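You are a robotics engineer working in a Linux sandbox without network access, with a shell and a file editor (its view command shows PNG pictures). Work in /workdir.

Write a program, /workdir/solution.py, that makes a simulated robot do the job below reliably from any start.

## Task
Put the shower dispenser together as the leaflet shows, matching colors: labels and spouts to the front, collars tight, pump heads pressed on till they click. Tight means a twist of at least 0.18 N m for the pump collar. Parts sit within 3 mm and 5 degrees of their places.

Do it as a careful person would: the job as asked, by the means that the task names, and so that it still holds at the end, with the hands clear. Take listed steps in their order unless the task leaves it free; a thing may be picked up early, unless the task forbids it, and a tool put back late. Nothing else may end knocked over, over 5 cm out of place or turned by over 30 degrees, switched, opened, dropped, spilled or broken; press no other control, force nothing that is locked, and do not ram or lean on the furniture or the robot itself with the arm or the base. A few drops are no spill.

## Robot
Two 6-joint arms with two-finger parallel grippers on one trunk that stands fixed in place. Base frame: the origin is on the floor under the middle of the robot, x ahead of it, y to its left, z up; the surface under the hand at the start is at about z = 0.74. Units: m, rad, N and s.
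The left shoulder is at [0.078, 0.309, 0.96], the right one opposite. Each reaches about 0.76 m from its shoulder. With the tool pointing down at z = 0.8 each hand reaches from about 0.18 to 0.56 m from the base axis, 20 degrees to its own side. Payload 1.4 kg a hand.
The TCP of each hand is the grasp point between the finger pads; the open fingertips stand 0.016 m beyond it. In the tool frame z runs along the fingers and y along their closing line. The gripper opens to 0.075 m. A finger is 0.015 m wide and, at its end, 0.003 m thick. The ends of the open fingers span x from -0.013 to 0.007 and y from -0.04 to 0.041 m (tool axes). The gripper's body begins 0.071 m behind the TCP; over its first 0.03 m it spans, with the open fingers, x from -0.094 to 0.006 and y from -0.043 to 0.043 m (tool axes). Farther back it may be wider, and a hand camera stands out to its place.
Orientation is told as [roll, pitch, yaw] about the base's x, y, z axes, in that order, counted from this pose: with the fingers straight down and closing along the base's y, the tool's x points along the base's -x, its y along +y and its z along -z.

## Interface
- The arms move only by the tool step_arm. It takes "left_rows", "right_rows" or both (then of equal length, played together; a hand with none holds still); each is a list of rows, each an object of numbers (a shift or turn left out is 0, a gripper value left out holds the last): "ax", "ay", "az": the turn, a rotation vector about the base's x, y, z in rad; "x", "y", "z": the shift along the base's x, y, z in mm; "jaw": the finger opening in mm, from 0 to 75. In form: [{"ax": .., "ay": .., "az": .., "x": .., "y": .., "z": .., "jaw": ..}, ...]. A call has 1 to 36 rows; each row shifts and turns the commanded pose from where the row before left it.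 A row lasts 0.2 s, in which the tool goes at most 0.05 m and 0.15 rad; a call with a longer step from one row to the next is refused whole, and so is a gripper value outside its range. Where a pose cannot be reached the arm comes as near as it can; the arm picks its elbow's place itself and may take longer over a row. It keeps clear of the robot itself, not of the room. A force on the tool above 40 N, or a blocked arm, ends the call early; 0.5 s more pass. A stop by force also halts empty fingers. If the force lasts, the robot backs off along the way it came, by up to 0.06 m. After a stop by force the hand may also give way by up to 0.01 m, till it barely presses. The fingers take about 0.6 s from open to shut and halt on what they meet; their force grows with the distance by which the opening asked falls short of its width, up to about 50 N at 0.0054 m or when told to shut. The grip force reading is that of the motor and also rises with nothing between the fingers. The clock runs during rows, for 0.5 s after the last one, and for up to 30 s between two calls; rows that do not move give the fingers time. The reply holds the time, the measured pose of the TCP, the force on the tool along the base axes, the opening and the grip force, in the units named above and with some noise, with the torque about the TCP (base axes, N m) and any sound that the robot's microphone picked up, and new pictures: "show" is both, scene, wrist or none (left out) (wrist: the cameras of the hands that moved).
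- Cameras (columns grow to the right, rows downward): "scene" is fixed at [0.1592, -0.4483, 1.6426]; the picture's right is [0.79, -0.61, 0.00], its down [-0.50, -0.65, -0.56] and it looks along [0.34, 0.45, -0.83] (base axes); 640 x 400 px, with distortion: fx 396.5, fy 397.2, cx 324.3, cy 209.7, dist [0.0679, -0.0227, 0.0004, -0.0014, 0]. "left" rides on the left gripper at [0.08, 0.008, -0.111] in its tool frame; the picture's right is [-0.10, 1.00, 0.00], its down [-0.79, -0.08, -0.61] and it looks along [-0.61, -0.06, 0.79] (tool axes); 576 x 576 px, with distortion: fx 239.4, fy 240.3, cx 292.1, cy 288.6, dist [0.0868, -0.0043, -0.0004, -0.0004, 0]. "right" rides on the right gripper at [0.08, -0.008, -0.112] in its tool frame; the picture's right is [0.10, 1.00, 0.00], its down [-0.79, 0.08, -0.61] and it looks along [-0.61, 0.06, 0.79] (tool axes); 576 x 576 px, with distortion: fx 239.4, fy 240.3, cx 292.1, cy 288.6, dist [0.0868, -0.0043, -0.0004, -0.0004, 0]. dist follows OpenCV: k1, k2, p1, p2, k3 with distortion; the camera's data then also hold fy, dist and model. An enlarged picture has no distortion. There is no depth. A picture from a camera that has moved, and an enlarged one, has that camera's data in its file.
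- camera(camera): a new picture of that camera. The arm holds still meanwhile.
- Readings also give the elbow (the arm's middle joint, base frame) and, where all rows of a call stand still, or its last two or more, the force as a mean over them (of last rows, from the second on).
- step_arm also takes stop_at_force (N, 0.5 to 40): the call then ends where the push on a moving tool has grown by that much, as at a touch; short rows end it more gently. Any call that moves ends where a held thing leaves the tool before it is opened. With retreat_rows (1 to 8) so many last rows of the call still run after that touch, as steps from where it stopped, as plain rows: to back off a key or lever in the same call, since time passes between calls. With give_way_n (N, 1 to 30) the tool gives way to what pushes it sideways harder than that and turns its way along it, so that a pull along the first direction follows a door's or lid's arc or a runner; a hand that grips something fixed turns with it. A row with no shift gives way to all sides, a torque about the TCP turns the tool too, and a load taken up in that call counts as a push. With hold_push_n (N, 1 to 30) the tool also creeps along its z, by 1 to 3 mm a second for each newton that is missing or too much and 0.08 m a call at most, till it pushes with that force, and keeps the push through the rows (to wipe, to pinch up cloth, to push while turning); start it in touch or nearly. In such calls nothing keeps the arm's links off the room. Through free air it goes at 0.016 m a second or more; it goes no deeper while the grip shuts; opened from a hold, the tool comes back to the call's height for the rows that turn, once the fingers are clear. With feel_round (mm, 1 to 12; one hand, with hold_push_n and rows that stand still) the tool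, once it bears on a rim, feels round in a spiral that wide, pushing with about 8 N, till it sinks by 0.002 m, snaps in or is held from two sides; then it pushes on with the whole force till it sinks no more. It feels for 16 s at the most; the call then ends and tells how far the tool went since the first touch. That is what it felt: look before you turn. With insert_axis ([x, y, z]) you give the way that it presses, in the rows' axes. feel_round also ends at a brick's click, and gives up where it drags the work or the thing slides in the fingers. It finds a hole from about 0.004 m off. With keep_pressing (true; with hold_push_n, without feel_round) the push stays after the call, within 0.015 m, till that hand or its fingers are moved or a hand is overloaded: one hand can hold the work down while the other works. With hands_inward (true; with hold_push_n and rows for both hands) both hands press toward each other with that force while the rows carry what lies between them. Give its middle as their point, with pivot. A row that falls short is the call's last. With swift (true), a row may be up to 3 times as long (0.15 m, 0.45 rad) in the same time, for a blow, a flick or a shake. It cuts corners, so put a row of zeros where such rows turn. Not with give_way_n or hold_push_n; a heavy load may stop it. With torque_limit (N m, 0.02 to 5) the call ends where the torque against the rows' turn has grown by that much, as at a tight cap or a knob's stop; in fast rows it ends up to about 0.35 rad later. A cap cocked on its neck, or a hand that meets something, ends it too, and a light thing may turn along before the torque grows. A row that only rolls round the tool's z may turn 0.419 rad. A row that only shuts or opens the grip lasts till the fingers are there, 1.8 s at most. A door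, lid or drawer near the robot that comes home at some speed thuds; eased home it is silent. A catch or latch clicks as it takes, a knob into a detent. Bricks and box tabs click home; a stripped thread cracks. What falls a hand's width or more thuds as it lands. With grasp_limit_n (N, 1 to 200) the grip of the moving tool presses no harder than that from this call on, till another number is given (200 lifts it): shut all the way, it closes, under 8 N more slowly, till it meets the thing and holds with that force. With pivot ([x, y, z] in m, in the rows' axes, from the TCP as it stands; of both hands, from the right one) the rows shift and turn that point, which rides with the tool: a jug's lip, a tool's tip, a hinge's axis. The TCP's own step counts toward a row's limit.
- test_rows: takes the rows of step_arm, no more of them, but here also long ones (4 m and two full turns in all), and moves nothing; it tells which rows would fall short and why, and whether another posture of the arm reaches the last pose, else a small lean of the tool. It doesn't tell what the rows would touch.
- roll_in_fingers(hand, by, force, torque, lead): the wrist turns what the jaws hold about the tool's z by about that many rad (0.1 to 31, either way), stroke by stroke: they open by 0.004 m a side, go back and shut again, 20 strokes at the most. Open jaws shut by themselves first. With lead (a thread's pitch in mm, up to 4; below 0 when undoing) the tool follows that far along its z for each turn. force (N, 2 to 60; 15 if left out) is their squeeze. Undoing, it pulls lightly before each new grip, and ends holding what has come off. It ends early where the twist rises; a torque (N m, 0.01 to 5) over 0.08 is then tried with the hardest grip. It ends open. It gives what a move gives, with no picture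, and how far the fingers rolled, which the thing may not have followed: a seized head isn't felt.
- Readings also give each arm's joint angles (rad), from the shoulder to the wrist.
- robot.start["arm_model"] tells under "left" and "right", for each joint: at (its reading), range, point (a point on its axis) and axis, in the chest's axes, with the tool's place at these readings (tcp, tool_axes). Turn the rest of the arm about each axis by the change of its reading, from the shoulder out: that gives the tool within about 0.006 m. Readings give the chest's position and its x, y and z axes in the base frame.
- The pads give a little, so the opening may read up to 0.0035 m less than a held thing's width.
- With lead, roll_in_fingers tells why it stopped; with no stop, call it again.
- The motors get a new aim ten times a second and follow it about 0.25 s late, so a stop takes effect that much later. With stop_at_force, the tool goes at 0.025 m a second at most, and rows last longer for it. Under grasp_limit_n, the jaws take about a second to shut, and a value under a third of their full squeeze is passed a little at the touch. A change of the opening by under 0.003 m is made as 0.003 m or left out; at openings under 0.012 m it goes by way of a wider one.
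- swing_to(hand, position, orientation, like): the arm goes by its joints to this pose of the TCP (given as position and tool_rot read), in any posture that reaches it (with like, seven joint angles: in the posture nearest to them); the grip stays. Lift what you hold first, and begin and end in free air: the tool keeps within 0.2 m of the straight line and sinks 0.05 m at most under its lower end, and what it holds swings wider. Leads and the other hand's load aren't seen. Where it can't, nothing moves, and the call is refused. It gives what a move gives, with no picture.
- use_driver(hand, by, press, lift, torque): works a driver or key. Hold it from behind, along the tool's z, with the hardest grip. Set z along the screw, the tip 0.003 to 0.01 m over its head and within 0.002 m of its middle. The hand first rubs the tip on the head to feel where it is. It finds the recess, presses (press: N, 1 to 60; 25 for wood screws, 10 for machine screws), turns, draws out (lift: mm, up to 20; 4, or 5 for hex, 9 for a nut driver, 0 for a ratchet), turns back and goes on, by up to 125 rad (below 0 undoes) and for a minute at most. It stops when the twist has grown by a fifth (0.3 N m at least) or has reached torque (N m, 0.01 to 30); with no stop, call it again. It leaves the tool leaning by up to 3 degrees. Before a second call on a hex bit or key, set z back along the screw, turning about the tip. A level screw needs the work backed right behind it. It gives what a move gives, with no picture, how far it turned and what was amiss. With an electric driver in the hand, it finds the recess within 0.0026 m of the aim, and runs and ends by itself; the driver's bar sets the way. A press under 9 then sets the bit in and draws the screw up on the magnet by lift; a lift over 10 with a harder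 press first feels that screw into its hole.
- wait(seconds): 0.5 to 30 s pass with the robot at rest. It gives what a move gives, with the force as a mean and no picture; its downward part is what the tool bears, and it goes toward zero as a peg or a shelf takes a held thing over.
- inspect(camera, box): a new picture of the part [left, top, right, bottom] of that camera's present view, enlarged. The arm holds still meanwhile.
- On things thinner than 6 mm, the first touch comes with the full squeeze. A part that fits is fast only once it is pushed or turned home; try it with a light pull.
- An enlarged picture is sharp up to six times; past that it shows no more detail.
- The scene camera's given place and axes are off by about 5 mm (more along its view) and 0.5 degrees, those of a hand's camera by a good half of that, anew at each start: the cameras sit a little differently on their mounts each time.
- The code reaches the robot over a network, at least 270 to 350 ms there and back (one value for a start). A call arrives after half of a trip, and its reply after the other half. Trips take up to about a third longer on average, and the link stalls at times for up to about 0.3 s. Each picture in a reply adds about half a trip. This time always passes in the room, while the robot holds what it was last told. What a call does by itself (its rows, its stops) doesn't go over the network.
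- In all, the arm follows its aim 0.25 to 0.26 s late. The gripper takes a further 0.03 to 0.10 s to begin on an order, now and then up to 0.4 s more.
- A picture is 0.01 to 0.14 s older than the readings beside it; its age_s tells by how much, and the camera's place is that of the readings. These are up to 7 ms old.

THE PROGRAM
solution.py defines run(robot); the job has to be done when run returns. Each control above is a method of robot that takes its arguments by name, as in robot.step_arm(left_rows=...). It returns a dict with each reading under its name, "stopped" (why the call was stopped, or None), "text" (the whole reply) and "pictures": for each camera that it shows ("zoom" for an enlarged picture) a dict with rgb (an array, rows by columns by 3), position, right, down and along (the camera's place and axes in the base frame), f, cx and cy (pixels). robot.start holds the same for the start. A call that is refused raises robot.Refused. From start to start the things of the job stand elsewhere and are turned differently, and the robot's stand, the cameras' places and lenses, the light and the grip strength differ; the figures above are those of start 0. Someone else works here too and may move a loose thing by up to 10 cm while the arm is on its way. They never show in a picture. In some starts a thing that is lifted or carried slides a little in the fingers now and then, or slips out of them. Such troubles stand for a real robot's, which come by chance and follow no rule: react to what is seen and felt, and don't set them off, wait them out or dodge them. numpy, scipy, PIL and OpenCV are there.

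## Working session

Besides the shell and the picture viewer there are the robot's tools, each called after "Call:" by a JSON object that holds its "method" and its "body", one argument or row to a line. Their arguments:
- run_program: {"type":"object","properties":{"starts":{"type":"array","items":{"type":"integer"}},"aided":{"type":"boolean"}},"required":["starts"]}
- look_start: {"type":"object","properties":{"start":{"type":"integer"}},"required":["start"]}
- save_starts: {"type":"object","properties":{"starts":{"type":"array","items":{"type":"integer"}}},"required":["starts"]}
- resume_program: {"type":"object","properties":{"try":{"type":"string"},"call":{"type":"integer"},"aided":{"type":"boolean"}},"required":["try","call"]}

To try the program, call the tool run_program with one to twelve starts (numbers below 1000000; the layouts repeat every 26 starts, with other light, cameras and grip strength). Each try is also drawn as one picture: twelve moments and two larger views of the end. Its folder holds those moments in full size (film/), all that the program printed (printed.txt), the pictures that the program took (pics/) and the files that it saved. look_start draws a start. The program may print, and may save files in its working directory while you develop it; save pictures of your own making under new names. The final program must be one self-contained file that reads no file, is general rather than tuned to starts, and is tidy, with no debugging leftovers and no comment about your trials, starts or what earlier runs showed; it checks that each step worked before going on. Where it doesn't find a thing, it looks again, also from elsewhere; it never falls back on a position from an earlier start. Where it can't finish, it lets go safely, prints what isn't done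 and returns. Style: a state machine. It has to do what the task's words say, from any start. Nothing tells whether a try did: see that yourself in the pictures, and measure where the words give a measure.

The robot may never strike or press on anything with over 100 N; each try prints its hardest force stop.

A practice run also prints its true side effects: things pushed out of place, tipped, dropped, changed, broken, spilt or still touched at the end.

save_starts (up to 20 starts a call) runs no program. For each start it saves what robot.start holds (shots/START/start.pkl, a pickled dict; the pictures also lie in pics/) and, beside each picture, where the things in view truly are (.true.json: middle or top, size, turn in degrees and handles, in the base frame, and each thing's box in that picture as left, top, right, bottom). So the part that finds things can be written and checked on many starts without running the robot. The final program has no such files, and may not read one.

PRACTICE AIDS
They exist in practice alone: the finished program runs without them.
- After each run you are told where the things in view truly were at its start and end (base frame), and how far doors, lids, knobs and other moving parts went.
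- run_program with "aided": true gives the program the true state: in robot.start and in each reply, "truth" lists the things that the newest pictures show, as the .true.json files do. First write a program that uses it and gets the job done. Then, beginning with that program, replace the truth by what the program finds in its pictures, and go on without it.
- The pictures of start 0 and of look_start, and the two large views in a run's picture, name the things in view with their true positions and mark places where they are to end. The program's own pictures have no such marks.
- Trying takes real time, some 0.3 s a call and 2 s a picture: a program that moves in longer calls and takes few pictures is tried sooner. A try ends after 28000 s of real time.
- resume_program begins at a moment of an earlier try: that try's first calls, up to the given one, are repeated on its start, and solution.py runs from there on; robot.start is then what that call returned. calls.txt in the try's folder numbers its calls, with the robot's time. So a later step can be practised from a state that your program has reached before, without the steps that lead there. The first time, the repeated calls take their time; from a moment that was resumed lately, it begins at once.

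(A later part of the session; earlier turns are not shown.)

```bash
cd /workdir && sed -n 1,330p src/j_job.py
```

```text
# ------------------------------------------------------------------------------------------------------- the job

REGIONS = np.array([(-0.04, 0.0), (0.01, -0.26), (-0.05, 0.25), (0.13, 0.3), (0.12, 0.0), (-0.08, 0.42), (0.25, 0.42),
                    (-0.1, -0.4), (0.2, -0.38), (-0.12, -0.14), (0.25, 0.14)])
REGION_RADIUS = 0.15
PUMP_SEAT, COLLAR_SEAT, HEAD_SEAT = NECK_TOP - FLANGE, 117.0, 152.0
THREAD_LENGTH, THREAD_PITCH, COLLAR_PADS = 6.0, 3.0, 130.0
SQUEEZE, PAD_GIVE = 8 * MM, 4.5 * MM
LIGHT_GRIP, FULL_GRIP = 15, 200
HANDY_DISTANCE, MOST_PULL = 0.5, 0.04       # for the holder, which has to end within 5 cm of where it stood
PRESSES = (5, 9, 12, 14.5, 17, 19.5, 22, 24)
TIGHT = 0.38                        # as it is read: the twist that is asked for, and twice the wrist's friction
MOST_FAILURES, MOST_TROUBLES = 9, 40


def disc(middle, radius):
    a = np.arange(8) * np.pi / 4
    return middle + np.c_[radius * np.cos(a), radius * np.sin(a), np.zeros(8)]


def yaw_of(T):
    return np.arctan2(T[Y, X], T[X, X])


@dataclass(eq=False)
class Step:
    """A part, and its place in the frame of the part that bears it."""
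    thing: Thing
    support: Thing
    place: np.ndarray
    screwed: bool = False
    turned: float = 0.0
    done: bool = False
    failures: int = 0

    @property
    def goal(self):
        return self.support.pose @ self.place

    def goal_like(self, T):
        """Of the poses that the part may have in its place, the one nearest to a pose."""
        kind, yaw = self.thing.kind, yaw_of(inverse(self.goal) @ T)
        return self.goal @ turn(Z, yaw if kind.round else max(np.array(kind.yaws) * DEG, key=lambda a: np.cos(a - yaw)))

    @property
    def nearest_goal(self):
        return self.goal_like(self.thing.pose)

    @property
    def stuck(self):
        """Whether the part must not be lifted: the holder, or a head on its stem, which would take the bottle along."""
        kind, off = self.thing.kind, (self.thing.pose - self.goal)[:3, 3]
        return kind is HOLDER or kind is HEAD and length(off[:2]) < 7 * MM and off[Z] < 7.5 * MM

    @property
    def fitted(self):
        thing, off = self.thing, inverse(self.nearest_goal) @ self.thing.pose
        return (not thing.mislabelled and length(apply(off, thing.shape.centre[None])[0] - thing.shape.centre) < 3 * MM
                and length(rotvec(off)) < 4.5 * DEG)


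class Job:
    """The state machine. Each state does its work, checks it and returns the next state."""

    def __init__(self, robot):
        self.world = World(robot.start)
        self.planner = Planner(self.world)
        self.driver = Driver(robot, self.world, self.planner)
        self.stages, self.step, self.move = [], None, None
        self.origin = None          # where the held part was taken
        self.rims = []              # that the held part has yet to pass
        self.turns = None           # the grips of a stroke on a collar
        self.misses = self.setbacks = self.troubles = 0     # at this rim, with this grip, and in all

    # Looking

    def rest_pose(self, arm):
        return arm.joints(shift(0.27, 0.37 * arm.side, 1.06) @ leaning(0.0, 12 * DEG))

    def go(self, arm, q, jaw=None):
        """Takes an arm to some joint angles; the other one makes way if it has to."""
        other, travel = self.world.other(arm), self.driver.travel
        if self.planner.apart(arm, np.linspace(arm.q, q, 8)[1:]).min() < 0.045 or not travel(arm, q, jaw):
            travel(other, self.rest_pose(other))
            if not travel(arm, q, jaw):
                raise Trouble(f'there is no free way for the {arm.name} arm')

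    def view(self, arm, points, heading, elevation, distance, busy=None):
        q = self.planner.viewpoint(arm, points, heading, elevation, distance, busy)
        if q is not None and np.abs(q - arm.q).max() > 0.02:
            self.go(arm, q, None if arm.held else OPEN)
        return q is not None

    def look(self, arms, points, border, *things, insist=()):
        """Takes pictures of some points with some hands' cameras, and watches things in them."""
        return self.world.watch([self.driver.picture(arm, points, border) for arm in arms], things, insist)

    def sees(self, arm, thing, border):
        """Whether a hand's camera shows a thing about where it is thought to be."""
        return self.look([arm], thing.points, border, *thing.bearers[::-1], thing, insist=[thing])[0, -1] > 0

    def examine(self, thing):
        """Looks at a thing from new sides, till it is seen where it is thought to be."""
        arms = sorted(self.world.arms, key=lambda arm: -arm.side * thing.centre[Y])
        for heading, elevation in ((-30, 50), (-70, 30)):
            for arm in arms:
                if self.view(arm, thing.points, arm.side * heading * DEG, elevation * DEG, 0.28 + thing.shape.radius,
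                             self.world.other(arm).q[None]):
                    if self.sees(arm, thing, 0.03):
                        return True
        return False

    def scan(self, arm, middle, heading, wanted, radius=REGION_RADIUS):
        """Looks at a part of the table, for the wanted things among others."""
        world = self.world
        if not self.view(arm, disc(middle + [0, 0, 0.02], 0.5 * radius), heading, 62 * DEG, 0.46):
            return None
        picture = self.driver.picture(arm, disc(middle + [0, 0, 0.02], radius + 0.04))
        world.watch([picture], [thing for thing in world.known() if length(thing.centre - middle) < radius + 0.12])
        for thing in wanted:
            if not thing.known:
                world.search(picture, thing, middle, radius + 0.03)
        return picture

    def find(self, thing, near):
        """Searches the table for a thing, from where it was expected outwards, with both hands' cameras."""
        world = self.world
        thing.known = False
        regions = apply(world.board, np.c_[REGIONS, np.zeros(len(REGIONS))])
        regions = [np.r_[near[:2], MAT], *regions[np.argsort(length(regions - near))]]
        for second in (False, True):
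            for middle in regions:
                arm = world.arms[int((middle[Y] < 0) != (second and abs(middle[Y]) < 0.22))]
                other = world.other(arm)
                if length((other.pose[:3, 3] - middle)[:2]) < 0.2:
                    self.go(other, self.rest_pose(other))
                self.scan(arm, middle, arm.side * (0.7 if second and middle[Y] * arm.side > 0.22 else -0.3), [thing])
                if thing.known:
                    return
        raise Trouble(f'the {thing.name} is nowhere to be seen')

    def locate(self, step):
        """Finds a part that has gone out of sight: in its place if it was last seen over that, else on the table."""
        thing, near = step.thing, step.thing.centre
        if length((thing.pose - step.goal)[:2, 3]) < 0.02 and thing.tilt < 30 * DEG:
            thing.restart(step.support, step.nearest_goal, spread([1.5, 1.5, 5], [3, 3, 8]))
            thing.known = self.examine(thing)
        if not thing.known:
            self.find(thing, near)

    def bearers(self):
        """What the part goes on, and what else tells where that is."""
        world, step = self.world, self.step
        if step.support is world.holder:
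            return [world.holder] + world.bottles * (step.thing.kind is YOKE)
        bottle = [step.support, *step.support.bearers][-2]
        return [bottle] + [thing for thing in world.known(step.thing) if bottle in thing.bearers or thing is world.yoke]

    def unsettle(self):
        """Allows for the part having slid in the fingers, and for what it goes on having been pushed."""
        arm, step = self.move.arm, self.step
        if arm.held:
            arm.held.loosen(spread(0.6, 0.8), arm.pose, inverse(arm.held.local)[:3, 3])
        self.world.holder.loosen(spread([1.5, 1.5, 0], [0, 0, 0.7]))
        for bearer in [step.support, *step.support.bearers][:-1]:
            bearer.loosen(spread([0.3, 0.3, 0], 0.15))

    def post(self, arm, points, busy):
        """Sets the idle hand's camera to watch some points from its own side."""
        self.view(self.world.other(arm), points, arm.side * 55 * DEG, 30 * DEG, 0.34, busy)

    def watch_joint(self):
        """Looks at the part and at what it goes on with both cameras, and sees that both are there."""
        arm, thing, bearers = self.move.arm, self.step.thing, self.bearers()
        points = np.vstack([thing.points, apply(self.step.nearest_goal, thing.shape.points)])
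        if bearers[0].kind is BOTTLE:
            points = np.vstack([points, apply(bearers[0].pose, disc(np.array([0, 0, SHOULDER * MM]), 0.02))])
        seen = self.look([arm, self.world.other(arm)], points, 0.02, *bearers, thing, insist=[bearers[0], thing]) > 0
        if not seen[:, :-1].any():
            self.world.holder.known = False
            raise Trouble(f'the {bearers[0].name} is not where it was')
        if not seen[:, -1].any():
            raise Trouble(f'the {thing.name} is not where it should be')

    # States: finding out what to do

    def survey(self):
        """Finds the holder and the parts, and reads from the dots which bottle goes where."""
        world, (left, right) = self.world, self.world.arms
        for arm in world.arms:
            fingers = apply(arm.pose, np.array([(x, y, z) for x, z in ((0, 0.016), (-0.05, -0.03)) for y in (-0.05, 0.05)]))
            world.check_mount(self.driver.picture(arm, fingers, 0.01), arm)
        for x, y in ((0.5, 0.05), (0.55, -0.1), (0.55, 0.2), (0.4, 0.0)):
            if not world.holder.known:
                self.scan(left, np.array([x, y, MAT]), -0.3, [world.holder], 0.2)
        if not world.holder.known:
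            raise Trouble('the holder is nowhere to be seen')
        middles = apply(world.board, np.c_[REGIONS, np.zeros(len(REGIONS))])
        dots = world.read_dots(self.scan(left, middles[0], -0.4, [world.trough]))
        for region, heading in ((2, -0.1), (3, 0.0), (3, -0.8), (3, 0.7)):
            if region == 2 or not all(np.diff(np.sort(bottle.label))[-1] > 0.7 for bottle in world.bottles):
                self.scan(left, middles[region], heading, world.bottles + world.heads)
        dots += world.read_dots(self.scan(right, middles[0], 0.4, [world.trough]))
        self.scan(right, middles[1], 0.1, [world.rack, world.yoke] + world.collars)
        if not world.rack.known:
            self.find(world.rack, middles[1])
        for pump, y in zip(world.pumps, (0.05, 0.0, -0.05)):
            pump.restart(world.rack, world.rack.pose @ shift(0, y, (119 - FLANGE) * MM), spread([1, 1, 0.3], [1, 1, 0.1]),
                         (0, 0, FLANGE * MM))
            pump.known = True
        for thing in world.things:
            if not thing.known:
                self.find(thing, middles[2 if thing.tint in COLOURS else 0 if thing is world.trough else 1])
        self.lay_out(max(permutations(range(3)), key=lambda order: dots[range(3), order].sum()))
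        return self.choose

    def lay_out(self, sockets):
        """Lists the leaflet's steps, given the socket of each colour. A far holder is drawn nearer on the way."""
        world, holder = self.world, self.world.holder
        from_left = sorted(range(3), key=lambda k: -sockets[k])
        bottles, heads = [world.bottles[k] for k in from_left], [world.heads[k] for k in from_left]
        collars = sorted(world.collars, key=lambda collar: -collar.centre[Y])
        pull = min(holder.centre[X] - HANDY_DISTANCE, MOST_PULL)
        self.stages = [
            [Step(world.trough, holder, shift(-33.35 * MM, 0, FLOOR * MM))],
            [Step(holder, Room, shift(-pull) @ holder.pose, done=pull < 0.015)],
            [Step(world.bottles[k], holder, shift(SOCKET_X * MM, SOCKETS[sockets[k]] * MM, FLOOR * MM))
             for k in from_left[::-1]],
            [Step(world.yoke, holder, shift(SOCKET_X * MM, 0, (FLOOR + SHOULDER) * MM))],
            [Step(pump, bottle, shift(z=PUMP_SEAT * MM)) for pump, bottle in zip(world.pumps, bottles)],
            [Step(collar, bottle, shift(z=(COLLAR_SEAT + THREAD_LENGTH) * MM)) for collar, bottle in zip(collars, bottles)],
            [Step(collar, bottle, shift(z=COLLAR_SEAT * MM), True) for collar, bottle in zip(collars, bottles)],
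            [Step(head, pump, shift(z=(HEAD_SEAT - PUMP_SEAT) * MM)) for head, pump in zip(heads, world.pumps)][::-1]]

    def choose(self):
        """Picks the next part of the leaflet's present step, and the way to move it."""
        world = self.world
        steps = next(([step for step in stage if not step.done] for stage in self.stages
                      if not all(step.done for step in stage)), None)
        if steps is None:
            return self.review
        if any(arm.held for arm in world.arms) and (world.holder.known or self.setbacks > 2):
            return self.carry
        if max(step.failures for step in steps) >= MOST_FAILURES:
            return self.finish
        if not world.holder.known:
            world.holder.known = self.examine(world.holder)
            if not world.holder.known:
                self.find(world.holder, world.holder.centre)
            return self.choose
        steps.sort(key=lambda step: (step.thing.known, step.failures, step.thing.tilt > 30 * DEG))
        for self.step in steps:
            thing = self.step.thing
            if self.step.screwed:
                return self.reach
            if not thing.known:
                self.locate(self.step)
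                self.step.done = self.step.fitted
                return self.choose
            thing.face_label()
            self.move = (self.planner.move(thing, self.step.goal, self.step.failures % 5 < 4)
                         or self.planner.move(thing, self.step.goal))
            if self.move:
                return self.approach
            if thing is world.holder:
                self.step.done = True
                return self.choose
        raise Trouble(f'no grip reaches the {self.step.thing.name}')

    # States: taking a part to its place

    def over(self, thing, grip):
        """The tool's pose on a thing, and how far above it the fingertips are well over the thing."""
        tool = thing.pose @ grip
        near = thing.points[length((thing.points - tool[:3, 3])[:, :2]) < 0.06]
        return tool, max(near[:, Z].max() - tool[Z, 3], 0.0) + TIPS_OVER

    def post_at_place(self, also):
        move, thing = self.move, self.step.thing
        over = shift(z=np.array([0.0, thing.kind.entry, thing.kind.rims[-1][0] * MM + OVER_RIM])) @ move.target
        points = np.vstack([apply(over[-1], thing.shape.points), disc(over[-1, :3, 3], 0.012)])
        self.post(move.arm, points, np.vstack([also, move.arm.joints(over @ move.grip)]))

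    def approach(self):
        """Puts one hand's camera on watch and the other hand over the part, and sees that the part is still there."""
        world, move, thing = self.world, self.move, self.step.thing
        arm = move.arm
        tool, height = self.over(thing, move.grip)
        if move.final:
            self.post_at_place(arm.joints(shift(z=height) @ tool))
        self.go(arm, arm.joints(shift(z=height) @ tool), opening(move.width, FINGER_ROOM + 3 * MM))
        thing.loosen(spread([2, 2, 0.1], [0.1, 0.1, 2]), about=thing.shape.centre)
        things = [*thing.bearers[::-1], thing]
        seen = self.look([arm], thing.points, 0.02, *things, insist=things)[0]
        if seen[-1] <= 0:
            gone = things[0] if seen[0] < 0 and things[0] is world.rack else thing
            near, gone.known = gone.centre, False
            if not world.search(self.driver.picture(arm), gone, near, 0.13):
                self.find(gone, near)
            return self.choose
        change = twist_of(inverse(arm.pose) @ shift(z=height) @ thing.pose @ move.grip)
        same = length(change[:3]) < 0.025 and length(change[3:]) < 12 * DEG and not thing.mislabelled
        return self.grasp if same else self.choose

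    def grasp(self):
        """Takes the part, lifts it, and sees how it sits in the fingers."""
        driver, move, thing = self.driver, self.move, self.step.thing
        arm = move.arm
        tool, height = self.over(thing, move.grip)
        heights = [height] * bool(length((tool - arm.pose)[:2, 3]) > 0.005) + [height - 0.012, 0.004]
        driver.glide(arm, *shift(z=heights) @ tool, jaw=opening(move.width, FINGER_ROOM))
        seen = self.look([arm], thing.points, 0.01, *thing.bearers[::-1], thing, insist=[thing])
        if seen[0, -1] < 0 and self.step.failures % 3 < 2:
            raise Trouble(f'the {thing.name} is not between the fingers')
        driver.settle(arm, thing.pose @ move.grip, (0, 0, PAD), 1.5 * MM)
        driver.set_jaw(arm, max(move.width - SQUEEZE, 0.0))
        if abs(arm.width - move.width) > PAD_GIVE:
            raise Trouble(f'the fingers closed to {arm.width / MM:.0f} mm on the {thing.name}')
        self.origin, self.setbacks, stuck = thing.pose, 0, self.step.stuck
        thing.hang_on(arm)
        arm.held = thing
        pad = apply(thing.local @ move.grip, np.array([[0, 0, PAD]]))[0]
        thing.local = shift(y=-pad[Y]) @ thing.local
        thing.loosen(spread([1, 1, 1], 2), arm.pose, apply(move.grip, np.array([[0, 0, PAD]]))[0])
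        if stuck:
            return self.press if thing.kind is HEAD else self.slide
        driver.glide(arm, shift(z=thing.kind.lift) @ arm.pose, pace=0.02)
        if not self.sees(arm, thing, 0.015):
            raise Trouble(f'the {thing.name} is not in the hand as it should be')
        return self.carry
```

```bash
cd /workdir && sed -n 330,640p src/j_job.py
```

```text
        return self.carry

    def place(self, height):
        """The pose of the held part at a height over where it is to go."""
        move, step = self.move, self.step
        if not move.final:
            return shift(z=height) @ move.target
        aside = np.interp(height, (12 * MM, 22 * MM), step.thing.kind.aside) * MM
        return step.goal @ shift(aside, 0, height) @ inverse(step.goal) @ step.goal_like(move.target)

    def target(self, height):
        return self.place(height) @ inverse(self.step.thing.local)

    def miss(self):
        """How far the held part's foot is beside its way down, and how high it is over its place."""
        thing = self.step.thing
        foot = apply(thing.pose, thing.kind.foot)
        height = apply(inverse(self.place(0.0)), foot)[:, Z].mean()
        return length((foot - apply(self.place(height), thing.kind.foot))[:, :2]).mean(), height

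    def aim(self, height):
        """Moves the held part to a height on its way down: by a nudge if it is nearly there."""
        arm, thing, tool = self.move.arm, self.step.thing, self.target(height)
        beside, over = self.miss()
        if beside > 0.006 or abs(over - height) > 0.016 or length(rotvec(tool @ inverse(arm.pose))) > 2 * DEG:
            self.driver.glide(arm, tool)
        else:
            self.driver.nudge(arm, tool, apply(thing.local, thing.kind.foot))

    def carry(self):
        """Takes the part over its place, or over a place where it can be gripped anew."""
        step, thing, arm = self.step, self.step.thing, self.move.arm
        thing.face_label()
        self.move = move = (self.planner.move(thing, step.goal, self.setbacks < 3)
                            or Move(arm, inverse(thing.local), arm.width, self.origin, False, 0.0))
        if not move.final:
            self.go(arm, arm.joints(self.target(0.03)))
            return self.put_down
        self.go(arm, arm.joints(self.target(thing.kind.entry)))
        self.post_at_place(arm.q)
        self.rims, self.misses = list(thing.kind.rims), 0
        self.unsettle()
        return self.align

    def align(self):
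        """Lines the part up just over the next rim, under both cameras."""
        height, leeway = self.rims[0][0] * MM + OVER_RIM, self.rims[0][1] * MM
        if self.miss()[1] > height + OVER_WAY:
            self.aim(height + 0.004)
        for k in range(10):
            if k in (0, 1, 3, 6):
                self.watch_joint()
            if self.step.thing.mislabelled:
                return self.carry
            beside, over = self.miss()
            if beside < leeway * (0.65 + 0.06 * k) and over < height + 0.005:
                break
            self.aim(height)
        return self.enter

    def enter(self):
        """Takes the part through the rim. If it stays on top, it is lifted and lined up again."""
        arm, thing, rim = self.move.arm, self.step.thing, self.rims[0][0] * MM
        for depth in (0.007, 0.010):
            self.driver.nudge(arm, self.target(rim - depth), apply(thing.local, thing.kind.foot), 0.35)
            if self.miss()[1] < rim - 0.005:
                break
        else:
            self.unsettle()
            self.watch_joint()
        if self.miss()[1] < rim - 0.003:
            self.rims, self.misses = self.rims[1:], 0
            return self.align if self.rims else self.lower
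        self.misses += 1
        if self.misses > 3:
            raise Trouble(f'the {thing.name} does not go into its place')
        self.driver.glide(arm, self.target(rim + OVER_RIM))
        return self.align

    def lower(self):
        """Lets the part down into its place."""
        arm, thing = self.move.arm, self.step.thing
        if thing.kind is HEAD:
            return self.press
        for depth in (0.002, 0.005):
            if self.miss()[1] > 1.5 * MM:
                self.driver.glide(arm, self.target(-depth), pace=0.008)
        if self.miss()[1] > 4 * MM + thing.kind.drop:
            raise Trouble(f'the {thing.name} does not go down into its place')
        return self.release

    def press(self):
        """Presses a head onto its stem, harder and harder, till it clicks, and turns its spout to the front."""
        arm, head = self.move.arm, self.step.thing
        for _ in range(3):
            q, clicked = arm.joints(self.target(0.0)), False
            for force in PRESSES:
                clicked = self.driver.push(arm, q, force, head.centre)
                if clicked or self.miss()[1] < -2 * MM or length((head.pose - self.step.goal)[:2, 3]) > 6 * MM:
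                    break
            self.driver.ease(arm)
            self.unsettle()
            self.watch_joint()
            if clicked or self.miss()[1] < 2 * MM:
                break
        for _ in range(3):
            if abs(yaw_of(inverse(self.step.goal) @ head.pose)) > 2 * DEG:
                self.driver.glide(arm, self.target(self.miss()[1]))
                self.watch_joint()
        return self.release

    def slide(self):
        """Draws the holder over the mat, and eases off."""
        arm, self.step.done = self.move.arm, True
        self.driver.glide(arm, self.target(MM), pace=0.006)
        self.driver.glide(arm, arm.pose)
        return self.release

    def put_down(self):
        arm, thing = self.move.arm, self.step.thing
        self.sees(arm, thing, 0.015)
        self.driver.glide(arm, self.target(0.008), self.target(-0.003), pace=0.008)
        return self.release

    def release(self):
        driver, move, step = self.driver, self.move, self.step
        arm, thing = move.arm, step.thing
        height = self.miss()[1]
        thing.hang_on(step.support if move.final else Room)
        arm.held = None
        driver.set_jaw(arm, opening(move.width, RELEASE_ROOM))
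        thing.local = inverse(thing.parent.pose) @ shift(z=-height) @ thing.pose
        thing.loosen(spread([1.5, 1.5, 2], [1.5, 1.5, 2]), about=thing.shape.centre)
        driver.glide(arm, shift(z=self.over(thing, move.grip)[1]) @ arm.pose, pace=0.015)
        return self.verify

    def verify(self):
        """Sees where the part has got to, and whether that is its place."""
        step, thing, arm = self.step, self.step.thing, self.move.arm
        if not self.move.final:
            thing.known = self.sees(arm, thing, 0.02)
            step.failures += 1
            return self.choose
        seen = self.look([arm, self.world.other(arm)], thing.points, 0.02, *self.bearers(), thing, insist=[thing])
        if not (seen[:, -1].max() > 0 and step.fitted):
            thing.loosen(spread(2, 2), about=thing.shape.centre)
            thing.known = self.examine(thing) or step.screwed
        if not (thing.known and step.fitted):
            raise Trouble(f'the {thing.name} is not in its place')
        if thing.kind.round:
            thing.rename(turn(Z, -yaw_of(thing.local)))
        self.world.belief.learn(step.support, thing, inverse(step.support.pose) @ step.nearest_goal,
                                np.diag(spread([0.8, 0.8, 0.5], [0.4, 0.4, 1.5]) ** -2))
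        step.done = True
        return self.choose

    # States: screwing a collar down

    def pads(self):
        return apply(self.step.support.pose, np.array([[0, 0, COLLAR_PADS * MM]]))[0]

    def stroke(self):
        """The tool's poses along a stroke on the collar."""
        return shift(*self.pads()) @ self.turns

    def reach(self):
        """Brings a hand's fingers round a collar that sits on its bottle, under the other hand's camera."""
        collar, width = self.step.thing, COLLAR.widths[0]
        arm, self.turns = self.planner.stroke(collar, self.pads(), width)
        if arm is None or len(self.turns) < 5:
            raise Trouble(f'no hand can turn the {collar.name}')
        self.move = Move(arm, self.turns[0], width, self.step.goal, True, 0.0)
        above = arm.joints(shift(z=0.04) @ self.stroke()[0])
        busy = np.vstack([above, arm.joints(self.stroke()[::2])])
        self.post(arm, collar.points, busy)
        self.go(arm, above, opening(width, RELEASE_ROOM + 2 * MM))
        self.post(arm, collar.points, busy)
        self.unsettle()
        self.watch_joint()
        self.driver.glide(arm, self.stroke()[0])
        return self.screw

    def pinch(self, force):
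        """Shuts the fingers on the collar at the start of a stroke."""
        arm, collar = self.move.arm, self.step.thing
        self.unsettle()
        bearers = self.bearers()
        self.look([self.world.other(arm)], collar.points, 0.03, *bearers, collar, insist=bearers[:1])
        self.driver.settle(arm, self.stroke()[0], (0, 0, PAD), 2 * MM)
        self.driver.set_jaw(arm, 0.0, grasp_limit_n=force)
        if abs(arm.width - self.move.width) > PAD_GIVE:
            raise Trouble(f'the fingers closed to {arm.width / MM:.0f} mm on the {collar.name}')

    def unpinch(self, angle):
        """Eases off and opens the fingers, after the collar has been turned by an angle."""
        arm, collar = self.move.arm, self.step.thing
        self.driver.glide(arm, arm.pose)
        self.driver.set_jaw(arm, opening(self.move.width, RELEASE_ROOM + MM), grasp_limit_n=FULL_GRIP)
        self.step.turned += angle
        collar.local[Z, 3] = max(collar.local[Z, 3] - THREAD_PITCH * MM * angle / (2 * np.pi), COLLAR_SEAT * MM)
        collar.loosen(spread([0.1, 0.1, 0.5], 0.1))

    def screw(self):
        """One stroke with a light grip, which slips once the collar is down."""
        arm, step = self.move.arm, self.step
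        thread = 2 * np.pi * THREAD_LENGTH / THREAD_PITCH + 25 * DEG
        if step.turned > thread * (1.6 + 0.4 * step.failures):
            raise Trouble(f'the {step.thing.name} does not get tight')
        self.pinch(LIGHT_GRIP)
        left = int(np.ceil((thread - step.turned) / STROKE_STEP))
        q = arm.joints(self.stroke()[:left + 1 if left > 0 else None])
        self.driver.bear(arm, np.vstack([arm.q, q[1:]]), 4.0, self.pads())
        self.unpinch((len(q) - 1) * STROKE_STEP)
        self.driver.follow(arm, np.vstack([arm.q, q[-2::-1]]))
        return self.screw if step.turned < thread else self.cinch

    def cinch(self):
        """Turns the collar on with the full grip in small steps, till the twist shows that it is tight."""
        driver, arm = self.driver, self.move.arm
        self.pinch(FULL_GRIP)
        q = resample(arm.joints(self.stroke()[:5]), np.full(4, 2))
        for k in range(1, len(q)):
            driver.bear(arm, q[k - 1:k + 1], 6.0, self.pads())
            tight = k > 1 and driver.reply[arm.name + '_torque'][Z] > TIGHT
            if tight:
                break
        self.unpinch(k * STROKE_STEP / 2)
        if not tight:
            driver.follow(arm, np.vstack([arm.q, q[k - 1::-1]]))
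            return self.screw
        driver.glide(arm, shift(z=0.04) @ arm.pose, pace=0.015)
        return self.verify

    # States: trouble, and the end

    def recover(self):
        """Takes stock after a trouble: opens a hand that holds nothing that it can carry, and lifts the hands clear."""
        self.troubles += 1
        self.setbacks += 1
        if self.troubles > MOST_TROUBLES:
            return self.finish if self.troubles < MOST_TROUBLES + 3 else self.report
        if self.step:
            self.step.failures += 1
            self.step.thing.failed += [self.move] if self.move else []
        for arm in self.world.arms:
            if arm.held and arm.width < self.move.width - PAD_GIVE:
                arm.held.hang_on(Room)
                arm.held.known, arm.held = False, None
            if arm.held and self.step.stuck:
                self.driver.ease(arm)
                return self.release
            if self.move and arm is self.move.arm and not arm.held and arm.jaw < self.move.width:
                self.driver.glide(arm, arm.pose)
                self.driver.set_jaw(arm, opening(self.move.width, RELEASE_ROOM), grasp_limit_n=FULL_GRIP)
            self.driver.rise(arm)
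        return self.choose if self.stages else self.survey

    def review(self):
        """Takes the hands away and looks at the whole dispenser from both sides."""
        world = self.world
        steps = list({step.thing: step for stage in self.stages for step in stage
                      if step.thing is not world.holder}.values())
        things = [world.holder] + [step.thing for step in steps]
        points = np.vstack([thing.points for thing in things])
        for thing in things:
            thing.loosen(spread(0.7, [0.3, 0.3, 2 if thing.kind is HEAD else 0.3]))
        for arm in world.arms:
            if self.view(arm, points, -arm.side * 35 * DEG, 40 * DEG, 0.38):
                self.look([arm], points, 0.01, *things, insist=things[:1])
        for step in steps:
            step.done = step.fitted or self.examine(step.thing) and step.fitted
        return self.finish

    def finish(self):
        for arm in self.world.arms:
            self.go(arm, self.rest_pose(arm), OPEN)
        return self.report

    def report(self):
        left = dict.fromkeys(step.thing.name for stage in self.stages for step in stage if not step.done)
        print('The dispenser is together.' if self.stages and not left else f"Not done: {', '.join(left) or 'all'}.")


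def run(robot):
    job = Job(robot)
    state = job.survey
    while state:
        try:
            state = state()
        except (Trouble, robot.Refused) as trouble:
            print(f'Trouble in the state {state.__name__}: {trouble}')
            state = job.recover
```

```bash
cd /workdir && cat src/h_planner.py
```

```text
# ------------------------------------------------------------------------------------------------------ planning

FINGER_ROOM, RELEASE_ROOM = 9 * MM, 5 * MM
TIPS_OVER = 28 * MM
VIEW_TILT = 13 * DEG
STROKE_STEP = 7.5 * DEG
LEVEL, STEEP = 0.4, 0.87


def resample(corners, parts):
    """Cuts a path at evenly spaced places, where each of its legs counts as so many parts."""
    total = np.r_[0, np.cumsum(parts)]
    places = np.linspace(0, total[-1], int(np.ceil(total[-1])) + 1)
    return np.stack([np.interp(places, total, column) for column in np.transpose(corners)], 1)


def opening(width, room):
    return min(OPEN, width + 2 * room)


def from_above(tools, slope):
    """Which tool poses don't point up and have a closing line that slopes by no more than the slope given."""
    return (tools[:, Z, Z] < 0.1) & (np.abs(tools[:, Z, Y]) < slope)


@dataclass
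class Move:
    """An arm's way to take a thing to a pose: the grip is the tool's pose in the thing's frame."""
    arm: Arm
    grip: np.ndarray
    width: float
    target: np.ndarray
    final: bool
    worth: float


class Planner:
    """Chooses grips, places and ways that the arms can reach and that keep them clear of everything."""

    def __init__(self, world):
        self.world = world

    def gaps(self, points, radii, *but):
        """How far balls are from the table and from the things that stand on it."""
        world = self.world
        bodies = [(thing.pose, thing.shape) for thing in world.known(*but) if not world.carried(thing)] + [PLATFORM]
        if world.rack.known or world.holder.known:
            bodies += [(shift(world.board[X, 3], 0, MAT) @ LEAFLET[0], LEAFLET[1]), (world.board @ TRAY[0], TRAY[1])]
        gap = points[..., Z] - world.ground(points, 0.01)
        for T, shape in bodies:
            local = apply(inverse(T), points)
            near = length(local - shape.centre) < shape.radius + radii + 0.05
            gap[near] = np.minimum(gap[near], shape.distance(local[near]))
        return gap - radii

    def body(self, arm, q):
        """Balls that fill an arm and what it holds."""
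        points, radii = arm.balls(q, arm.jaw)
        if arm.held is None:
            return points, radii
        load = apply(arm.tools(q) @ arm.held.local, arm.held.shape.points)
        return np.concatenate([points, load], -2), np.r_[radii, np.full(load.shape[-2], 2 * MM)]

    def apart(self, arm, q, other_q=None):
        """How far an arm is from the other one."""
        other = self.world.other(arm)
        (a, ra), (b, rb) = self.body(arm, q), self.body(other, other.q if other_q is None else other_q)
        a, b = a[..., TIPS - 2:, None, :], b.reshape(-1, len(rb), 3)[:, TIPS - 2:].reshape(-1, 3)
        rb = np.resize(rb[TIPS - 2:], len(b))
        return (length(a - b) - ra[TIPS - 2:, None] - rb).min((-1, -2))

    def room(self, arm, q):
        return np.minimum(self.gaps(*self.body(arm, q)).min(-1), self.apart(arm, q) - 0.02)

    def raised(self, arm, q, height, inward):
        """Joint angles that have the tool higher and nearer to the shoulder, leaning as it may."""
        q = q.copy()
        step = np.array([-inward * np.cos(q[0]), -inward * np.sin(q[0]), height]) / 5
        for _ in range(5):
            frames = chain(arm.base.pose, q)
            twists = joint_twists(frames)[:, 1:4]
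            J = np.vstack([twists[:3] + np.cross(twists[3:].T, frames[-1, :3, 3]).T, 0.06 * twists[3:]])
            q[1:4] += np.linalg.solve(J.T @ J + 0.001 * np.eye(3), J.T @ np.r_[step, 0, 0, 0])
            q[1:4] = np.clip(q, LOWEST + 0.1, HIGHEST - 0.1)[1:4]
        return q

    def route(self, arm, goal):
        """The corners of a free way to some joint angles, or None."""
        best = (-np.inf, None)
        ends = self.room(arm, np.array([arm.q, goal]))
        for inward, height in [(0, 0)] + [(i, h) for i in (0, 0.07, 0.15) for h in (0.04, 0.08, 0.13, 0.19, 0.26)]:
            top = min(arm.pose[Z, 3], arm.tools(goal)[Z, 3]) + height
            corners = np.array([arm.q] + [self.raised(arm, q, max(top - arm.tools(q)[Z, 3], 0.3 * height), inward)
                                          for q in (arm.q, goal) if height] + [goal])
            q = resample(corners, np.abs(np.diff(corners, axis=0)) @ [35, 35, 30, 15, 12, 7] + 0.01)
            gone = np.r_[0, np.cumsum(length(np.diff(arm.tools(q)[:, :3, 3], axis=0)))]
            need = np.minimum(0.035, np.minimum(ends[0] + 0.3 * gone, ends[1] + 0.3 * (gone[-1] - gone)) - 2 * MM)
            room = self.room(arm, q)
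            if (room >= need).all():
                return corners
            if (room > np.minimum(need, 3 * MM) - 4 * MM).all():
                best = max(best, (np.min(room - np.minimum(need, 0.012)), corners), key=lambda way: way[0])
        return best[1]

    def viewpoint(self, arm, points, heading, elevation, distance, busy=None):
        """Joint angles from which an arm's camera sees some points, as nearly as can be from the given direction and
        distance. With busy, the arm keeps clear of the other one at these joint angles, the last of them not hiding
        the points."""
        target = points.mean(0)
        a, e, d = (v.ravel() for v in np.meshgrid(np.arange(-120, 121, 10) * DEG, np.arange(16, 75, 8) * DEG,
                                                  (0.26, 0.32, 0.38, 0.44, 0.5)))
        places = target - leaning(a, np.pi / 2 - e)[:, :3, Z] * d[:, None]
        q = arm.joints(shift(*places.T) @ leaning(a, np.pi / 2 - e - VIEW_TILT) @ shift(*-arm.eye[:3, 3]))
        cost = (a - heading) ** 2 + 4 * (e - elevation) ** 2 + 60 * (d - distance) ** 2 + 0.2 * q[:, 4] ** 2
        q, cost = np.vstack([q, arm.q]), np.r_[cost + 0.3, self.view_cost(arm, target, heading, elevation, distance)]
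        order = [k for k in np.argsort(cost) if arm.margin(q[k]) > 6 * DEG][:150]
        q, cost = q[order], cost[order]
        balls, radii = self.body(arm, q)
        free = (self.gaps(balls, radii).min(-1) > 0.04) & (np.abs(balls[..., Y]).max(-1) < 0.56)
        if busy is not None:
            free &= self.apart(arm, q, busy) > 0.06
        q, cost = q[free][:40], cost[free][:40]
        cameras = arm.tools(q) @ arm.eye
        triangles = np.vstack([apply(thing.pose, thing.shape.triangles) for thing in self.world.known()
                               if thing.shape.distance(apply(inverse(thing.pose), points)).min() > 0.004]
                              + [np.zeros((0, 3, 3))])
        for k, view in enumerate(inverse(cameras)):
            lost = hidden(apply(view, points), apply(view, triangles))
            if busy is not None:
                centres, radii = self.world.other(arm).balls(busy[-1], 0.03)
                rays, centres = apply(view, points), apply(view, centres)
                nearest = np.clip(rays @ centres.T / length(rays)[:, None] ** 2, 0, 1)[..., None] * rays[:, None]
                lost |= (length(nearest - centres) < radii)[:, TIPS:].any(1)
            cost[k] += 5 * lost.mean()
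        return q[np.argmin(cost)] if len(q) else None

    @staticmethod
    def view_cost(arm, target, heading, elevation, distance):
        """How far the view that an arm has now is from a wanted one."""
        sight, P = target - arm.camera.pose[:3, 3], apply(inverse(arm.camera.pose), target[None])[0]
        if not (abs(P[X]) < 0.4 * P[Z] and -0.65 * P[Z] < P[Y] < -0.35 * P[Z]):
            return np.inf
        return ((np.arctan2(sight[Y], sight[X]) - heading) ** 2 + 4 * (np.arcsin(-unit(sight)[Z]) - elevation) ** 2
                + 60 * (length(sight) - distance) ** 2)

    def rate(self, arm, thing, tools, widths, room, rise):
        """How good tool poses on a thing are, with the way up from them; minus infinity where they are of no use."""
        shape, tools = tools.shape[:-2], tools.reshape(-1, 4, 4)
        widths, worth = np.broadcast_to(widths, shape).ravel(), np.full(len(tools), -np.inf)
        fit = np.nonzero(from_above(tools, STEEP))[0]
        q = arm.joints(shift(z=np.array([0.0, 0.3, 0.65, 1.0]) * rise) @ tools[fit, None])
        margin, spare = arm.margin(q).min(1), 0.0 if arm.held is thing else 1.0
        fit, q, margin = (a[margin > 2.5 * DEG * spare] for a in (fit, q, margin))
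        for width in np.unique(widths[fit]):
            k = widths[fit] == width
            gap = self.gaps(*arm.balls(q[k], opening(width, room)), thing).min(1)
            tips, rest = gap[:, :TIPS].min(1), gap[:, TIPS:].min(1)
            value = (ramp(margin[k], 0, 14 * DEG) ** 0.5 + ramp(rest, 0, 0.015) ** 0.5 + 0.5 * ramp(tips, -0.004, 0.004)
                     + 0.5 * -tools[fit[k], Z, Z] - 0.25 * q[k, 0, 4] ** 2 - 2 * tools[fit[k], Z, Y] ** 2
                     - np.maximum(tools[fit[k], Z, X] - 0.1, 0))
            worth[fit[k]] = np.where(np.minimum(rest, tips + 6.5 * MM) > 2.5 * MM * spare, value, -np.inf)
        return worth.reshape(shape)

    def takes(self, arm, thing, poses, chosen=slice(None)):
        """How good each grip is to pick a thing up at each of some poses."""
        kind = thing.kind
        return kind.merits[chosen] + self.rate(arm, thing, poses[:, None] @ kind.grips[chosen], kind.widths[chosen],
                                               FINGER_ROOM, kind.lift)

    def gives(self, arm, thing, poses, grips, widths, rise):
        """For each grip, how good it is to put a thing down at each of some poses."""
        return self.rate(arm, thing, poses[:, None] @ grips, widths, RELEASE_ROOM, max(rise, 0.03))

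    def stroke(self, collar, pads, width):
        """The arm, and its grips about a point one after the other, that turn a seated collar farthest clockwise."""
        best = (-np.inf, None, None)
        for arm in self.world.arms:
            toward = pads - arm.base.pose[:3, 3]
            headings = np.arctan2(toward[Y], toward[X]) - np.arange(-22, 23) * STROKE_STEP
            for lean in np.arange(0, 71, 5) * DEG:
                turns = leaning(headings, lean) @ shift(z=-PAD)
                worth = self.rate(arm, collar, shift(*pads) @ turns, width, RELEASE_ROOM, 0.04)
                for first, last in np.nonzero(np.diff(np.r_[0, worth > 1.2, 0]))[0].reshape(-1, 2):
                    value = (last - first) * STROKE_STEP - lean
                    best = max(best, (value, arm, turns[first:last]), key=lambda way: way[0])
        return best[1:]

    def free_places(self, thing, rest):
        """Poses of a thing at rest on free parts of the mat, a few places with many yaws each."""
        world = self.world
        x, y = (a.ravel() for a in np.meshgrid(np.arange(-0.12, 0.11, 0.02), np.arange(-0.34, 0.35, 0.02)))
        spots = apply(world.board, np.c_[x, y, np.full(x.size, 0.012)])
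        room = np.minimum(self.gaps(spots + [0, 0, 0.1], 0.0, thing), 0.09)
        for other in world.known(thing):
            room = np.minimum(room, other.shape.distance(apply(inverse(other.pose), spots)))
        rolls = rest.pose @ turn(Z, np.array(ALL_ROUND if thing.kind.round else SQUARE) * DEG)
        lie = rolls[np.argmax((rolls[:, Z, :3] @ thing.pose[Z, :3]).round(6))]
        turned = turn(Z, np.arange(0, 360, 20) * DEG) @ shift(*-apply(lie, thing.shape.centre[None])[0, :2]) @ lie
        poses = []
        for _ in range(7):
            spot = spots[np.argmax(room)]
            room = np.where(length(spots - spot) < 0.075, -1, room)
            there = shift(*spot[:2], MAT) @ turned
            points = apply(there, thing.shape.points)
            on_mat = (world.ground(points, 0.005) == MAT).all(1)
            points[..., Z] = np.maximum(points[..., Z], MAT + 0.014)
            poses += list(there[on_mat & (self.gaps(points, 0.0, thing).min(1) > 0.0135)])
        return np.array(poses).reshape(-1, 4, 4)

    def options(self, thing):
        """For each arm that can take a thing as it is: the grips, their widths and their worth."""
        for arm in self.world.arms:
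            if arm.held is thing:
                return [(arm, inverse(thing.local)[None], np.array([arm.width]), np.zeros(1))]
        found = []
        for arm in self.world.arms:
            worth = self.takes(arm, thing, thing.pose[None])[0]
            for move in thing.failed:
                alike = ((thing.kind.grips * move.grip)[:, :3, :3].sum((1, 2)) - 1) / 2
                worth -= (move.arm is arm) * (0.15 + 0.4 * ramp(alike, np.cos(30 * DEG), 1))
            best = np.argsort(-worth)[:min(160, np.isfinite(worth).sum())]
            found += [(arm, thing.kind.grips[best], thing.kind.widths[best], worth[best])] if len(best) else []
        return found

    def best_move(self, thing, options, poses, bonus, rise, final):
        moves = []
        for arm, grips, widths, worth in options:
            total = self.gives(arm, thing, poses, grips, widths, rise) + worth + bonus[:, None]
            if np.isfinite(total).any():
                i, j = np.unravel_index(np.argmax(total), total.shape)
                moves.append(Move(arm, grips[j], widths[j], poses[i], final, total[i, j]))
        return max(moves, key=lambda move: move.worth, default=None)

    def onward(self, thing, poses, goals, rise):
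        """For poses on the way that differ only in place and yaw, the worth of the best move from each to a goal."""
        kind, best = thing.kind, np.full(len(poses), -np.inf)
        if not (len(poses) and len(goals)):
            return best
        able = np.nonzero(from_above(poses[0] @ kind.grips, LEVEL))[0]
        for arm in self.world.arms:
            worth = self.gives(arm, thing, goals, kind.grips[able], kind.widths[able], rise).max(0)
            chosen = np.argsort(-worth - kind.merits[able])[:min(60, np.isfinite(worth).sum())]
            if len(chosen):
                best = np.maximum(best, (self.takes(arm, thing, poses, able[chosen]) + worth[chosen]).max(1))
        return best

    def move(self, thing, goal, straight=True):
        """The next move of a thing towards its goal: straight there, or to where it can be taken anew."""
        kind, options = thing.kind, self.options(thing)
        goals = goal @ shift(z=kind.drop) @ turn(Z, np.array(kind.yaws) * DEG)
        if kind is HOLDER:
            return self.best_move(thing, options, goals, np.zeros(1), 0.0, False)
        move = self.best_move(thing, options, goals, np.zeros(len(goals)), kind.entry, True) if straight else None
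        if move or not options:
            return move
        upright = self.free_places(thing, kind.rests[0])
        handy = np.max([np.sort(self.takes(arm, thing, upright, kind.usual), 1)[:, -6] for arm in self.world.arms], 0)
        onward = np.maximum(self.onward(thing, upright, goals, kind.entry), handy - 6 + upright[:, X, X])
        move = self.best_move(thing, options, upright, onward, 0.0, False)
        if move or len(kind.rests) < 2:
            return move
        flat = self.free_places(thing, kind.rests[1])
        onward = np.max([self.onward(thing, flat, goals, kind.entry), self.onward(thing, flat, upright[::3], 0.0) - 3,
                         -8 - 10 * apply(flat, kind.shape.centre[None])[:, 0, X]], 0)
        return self.best_move(thing, options, flat, onward, 0.0, False)
```

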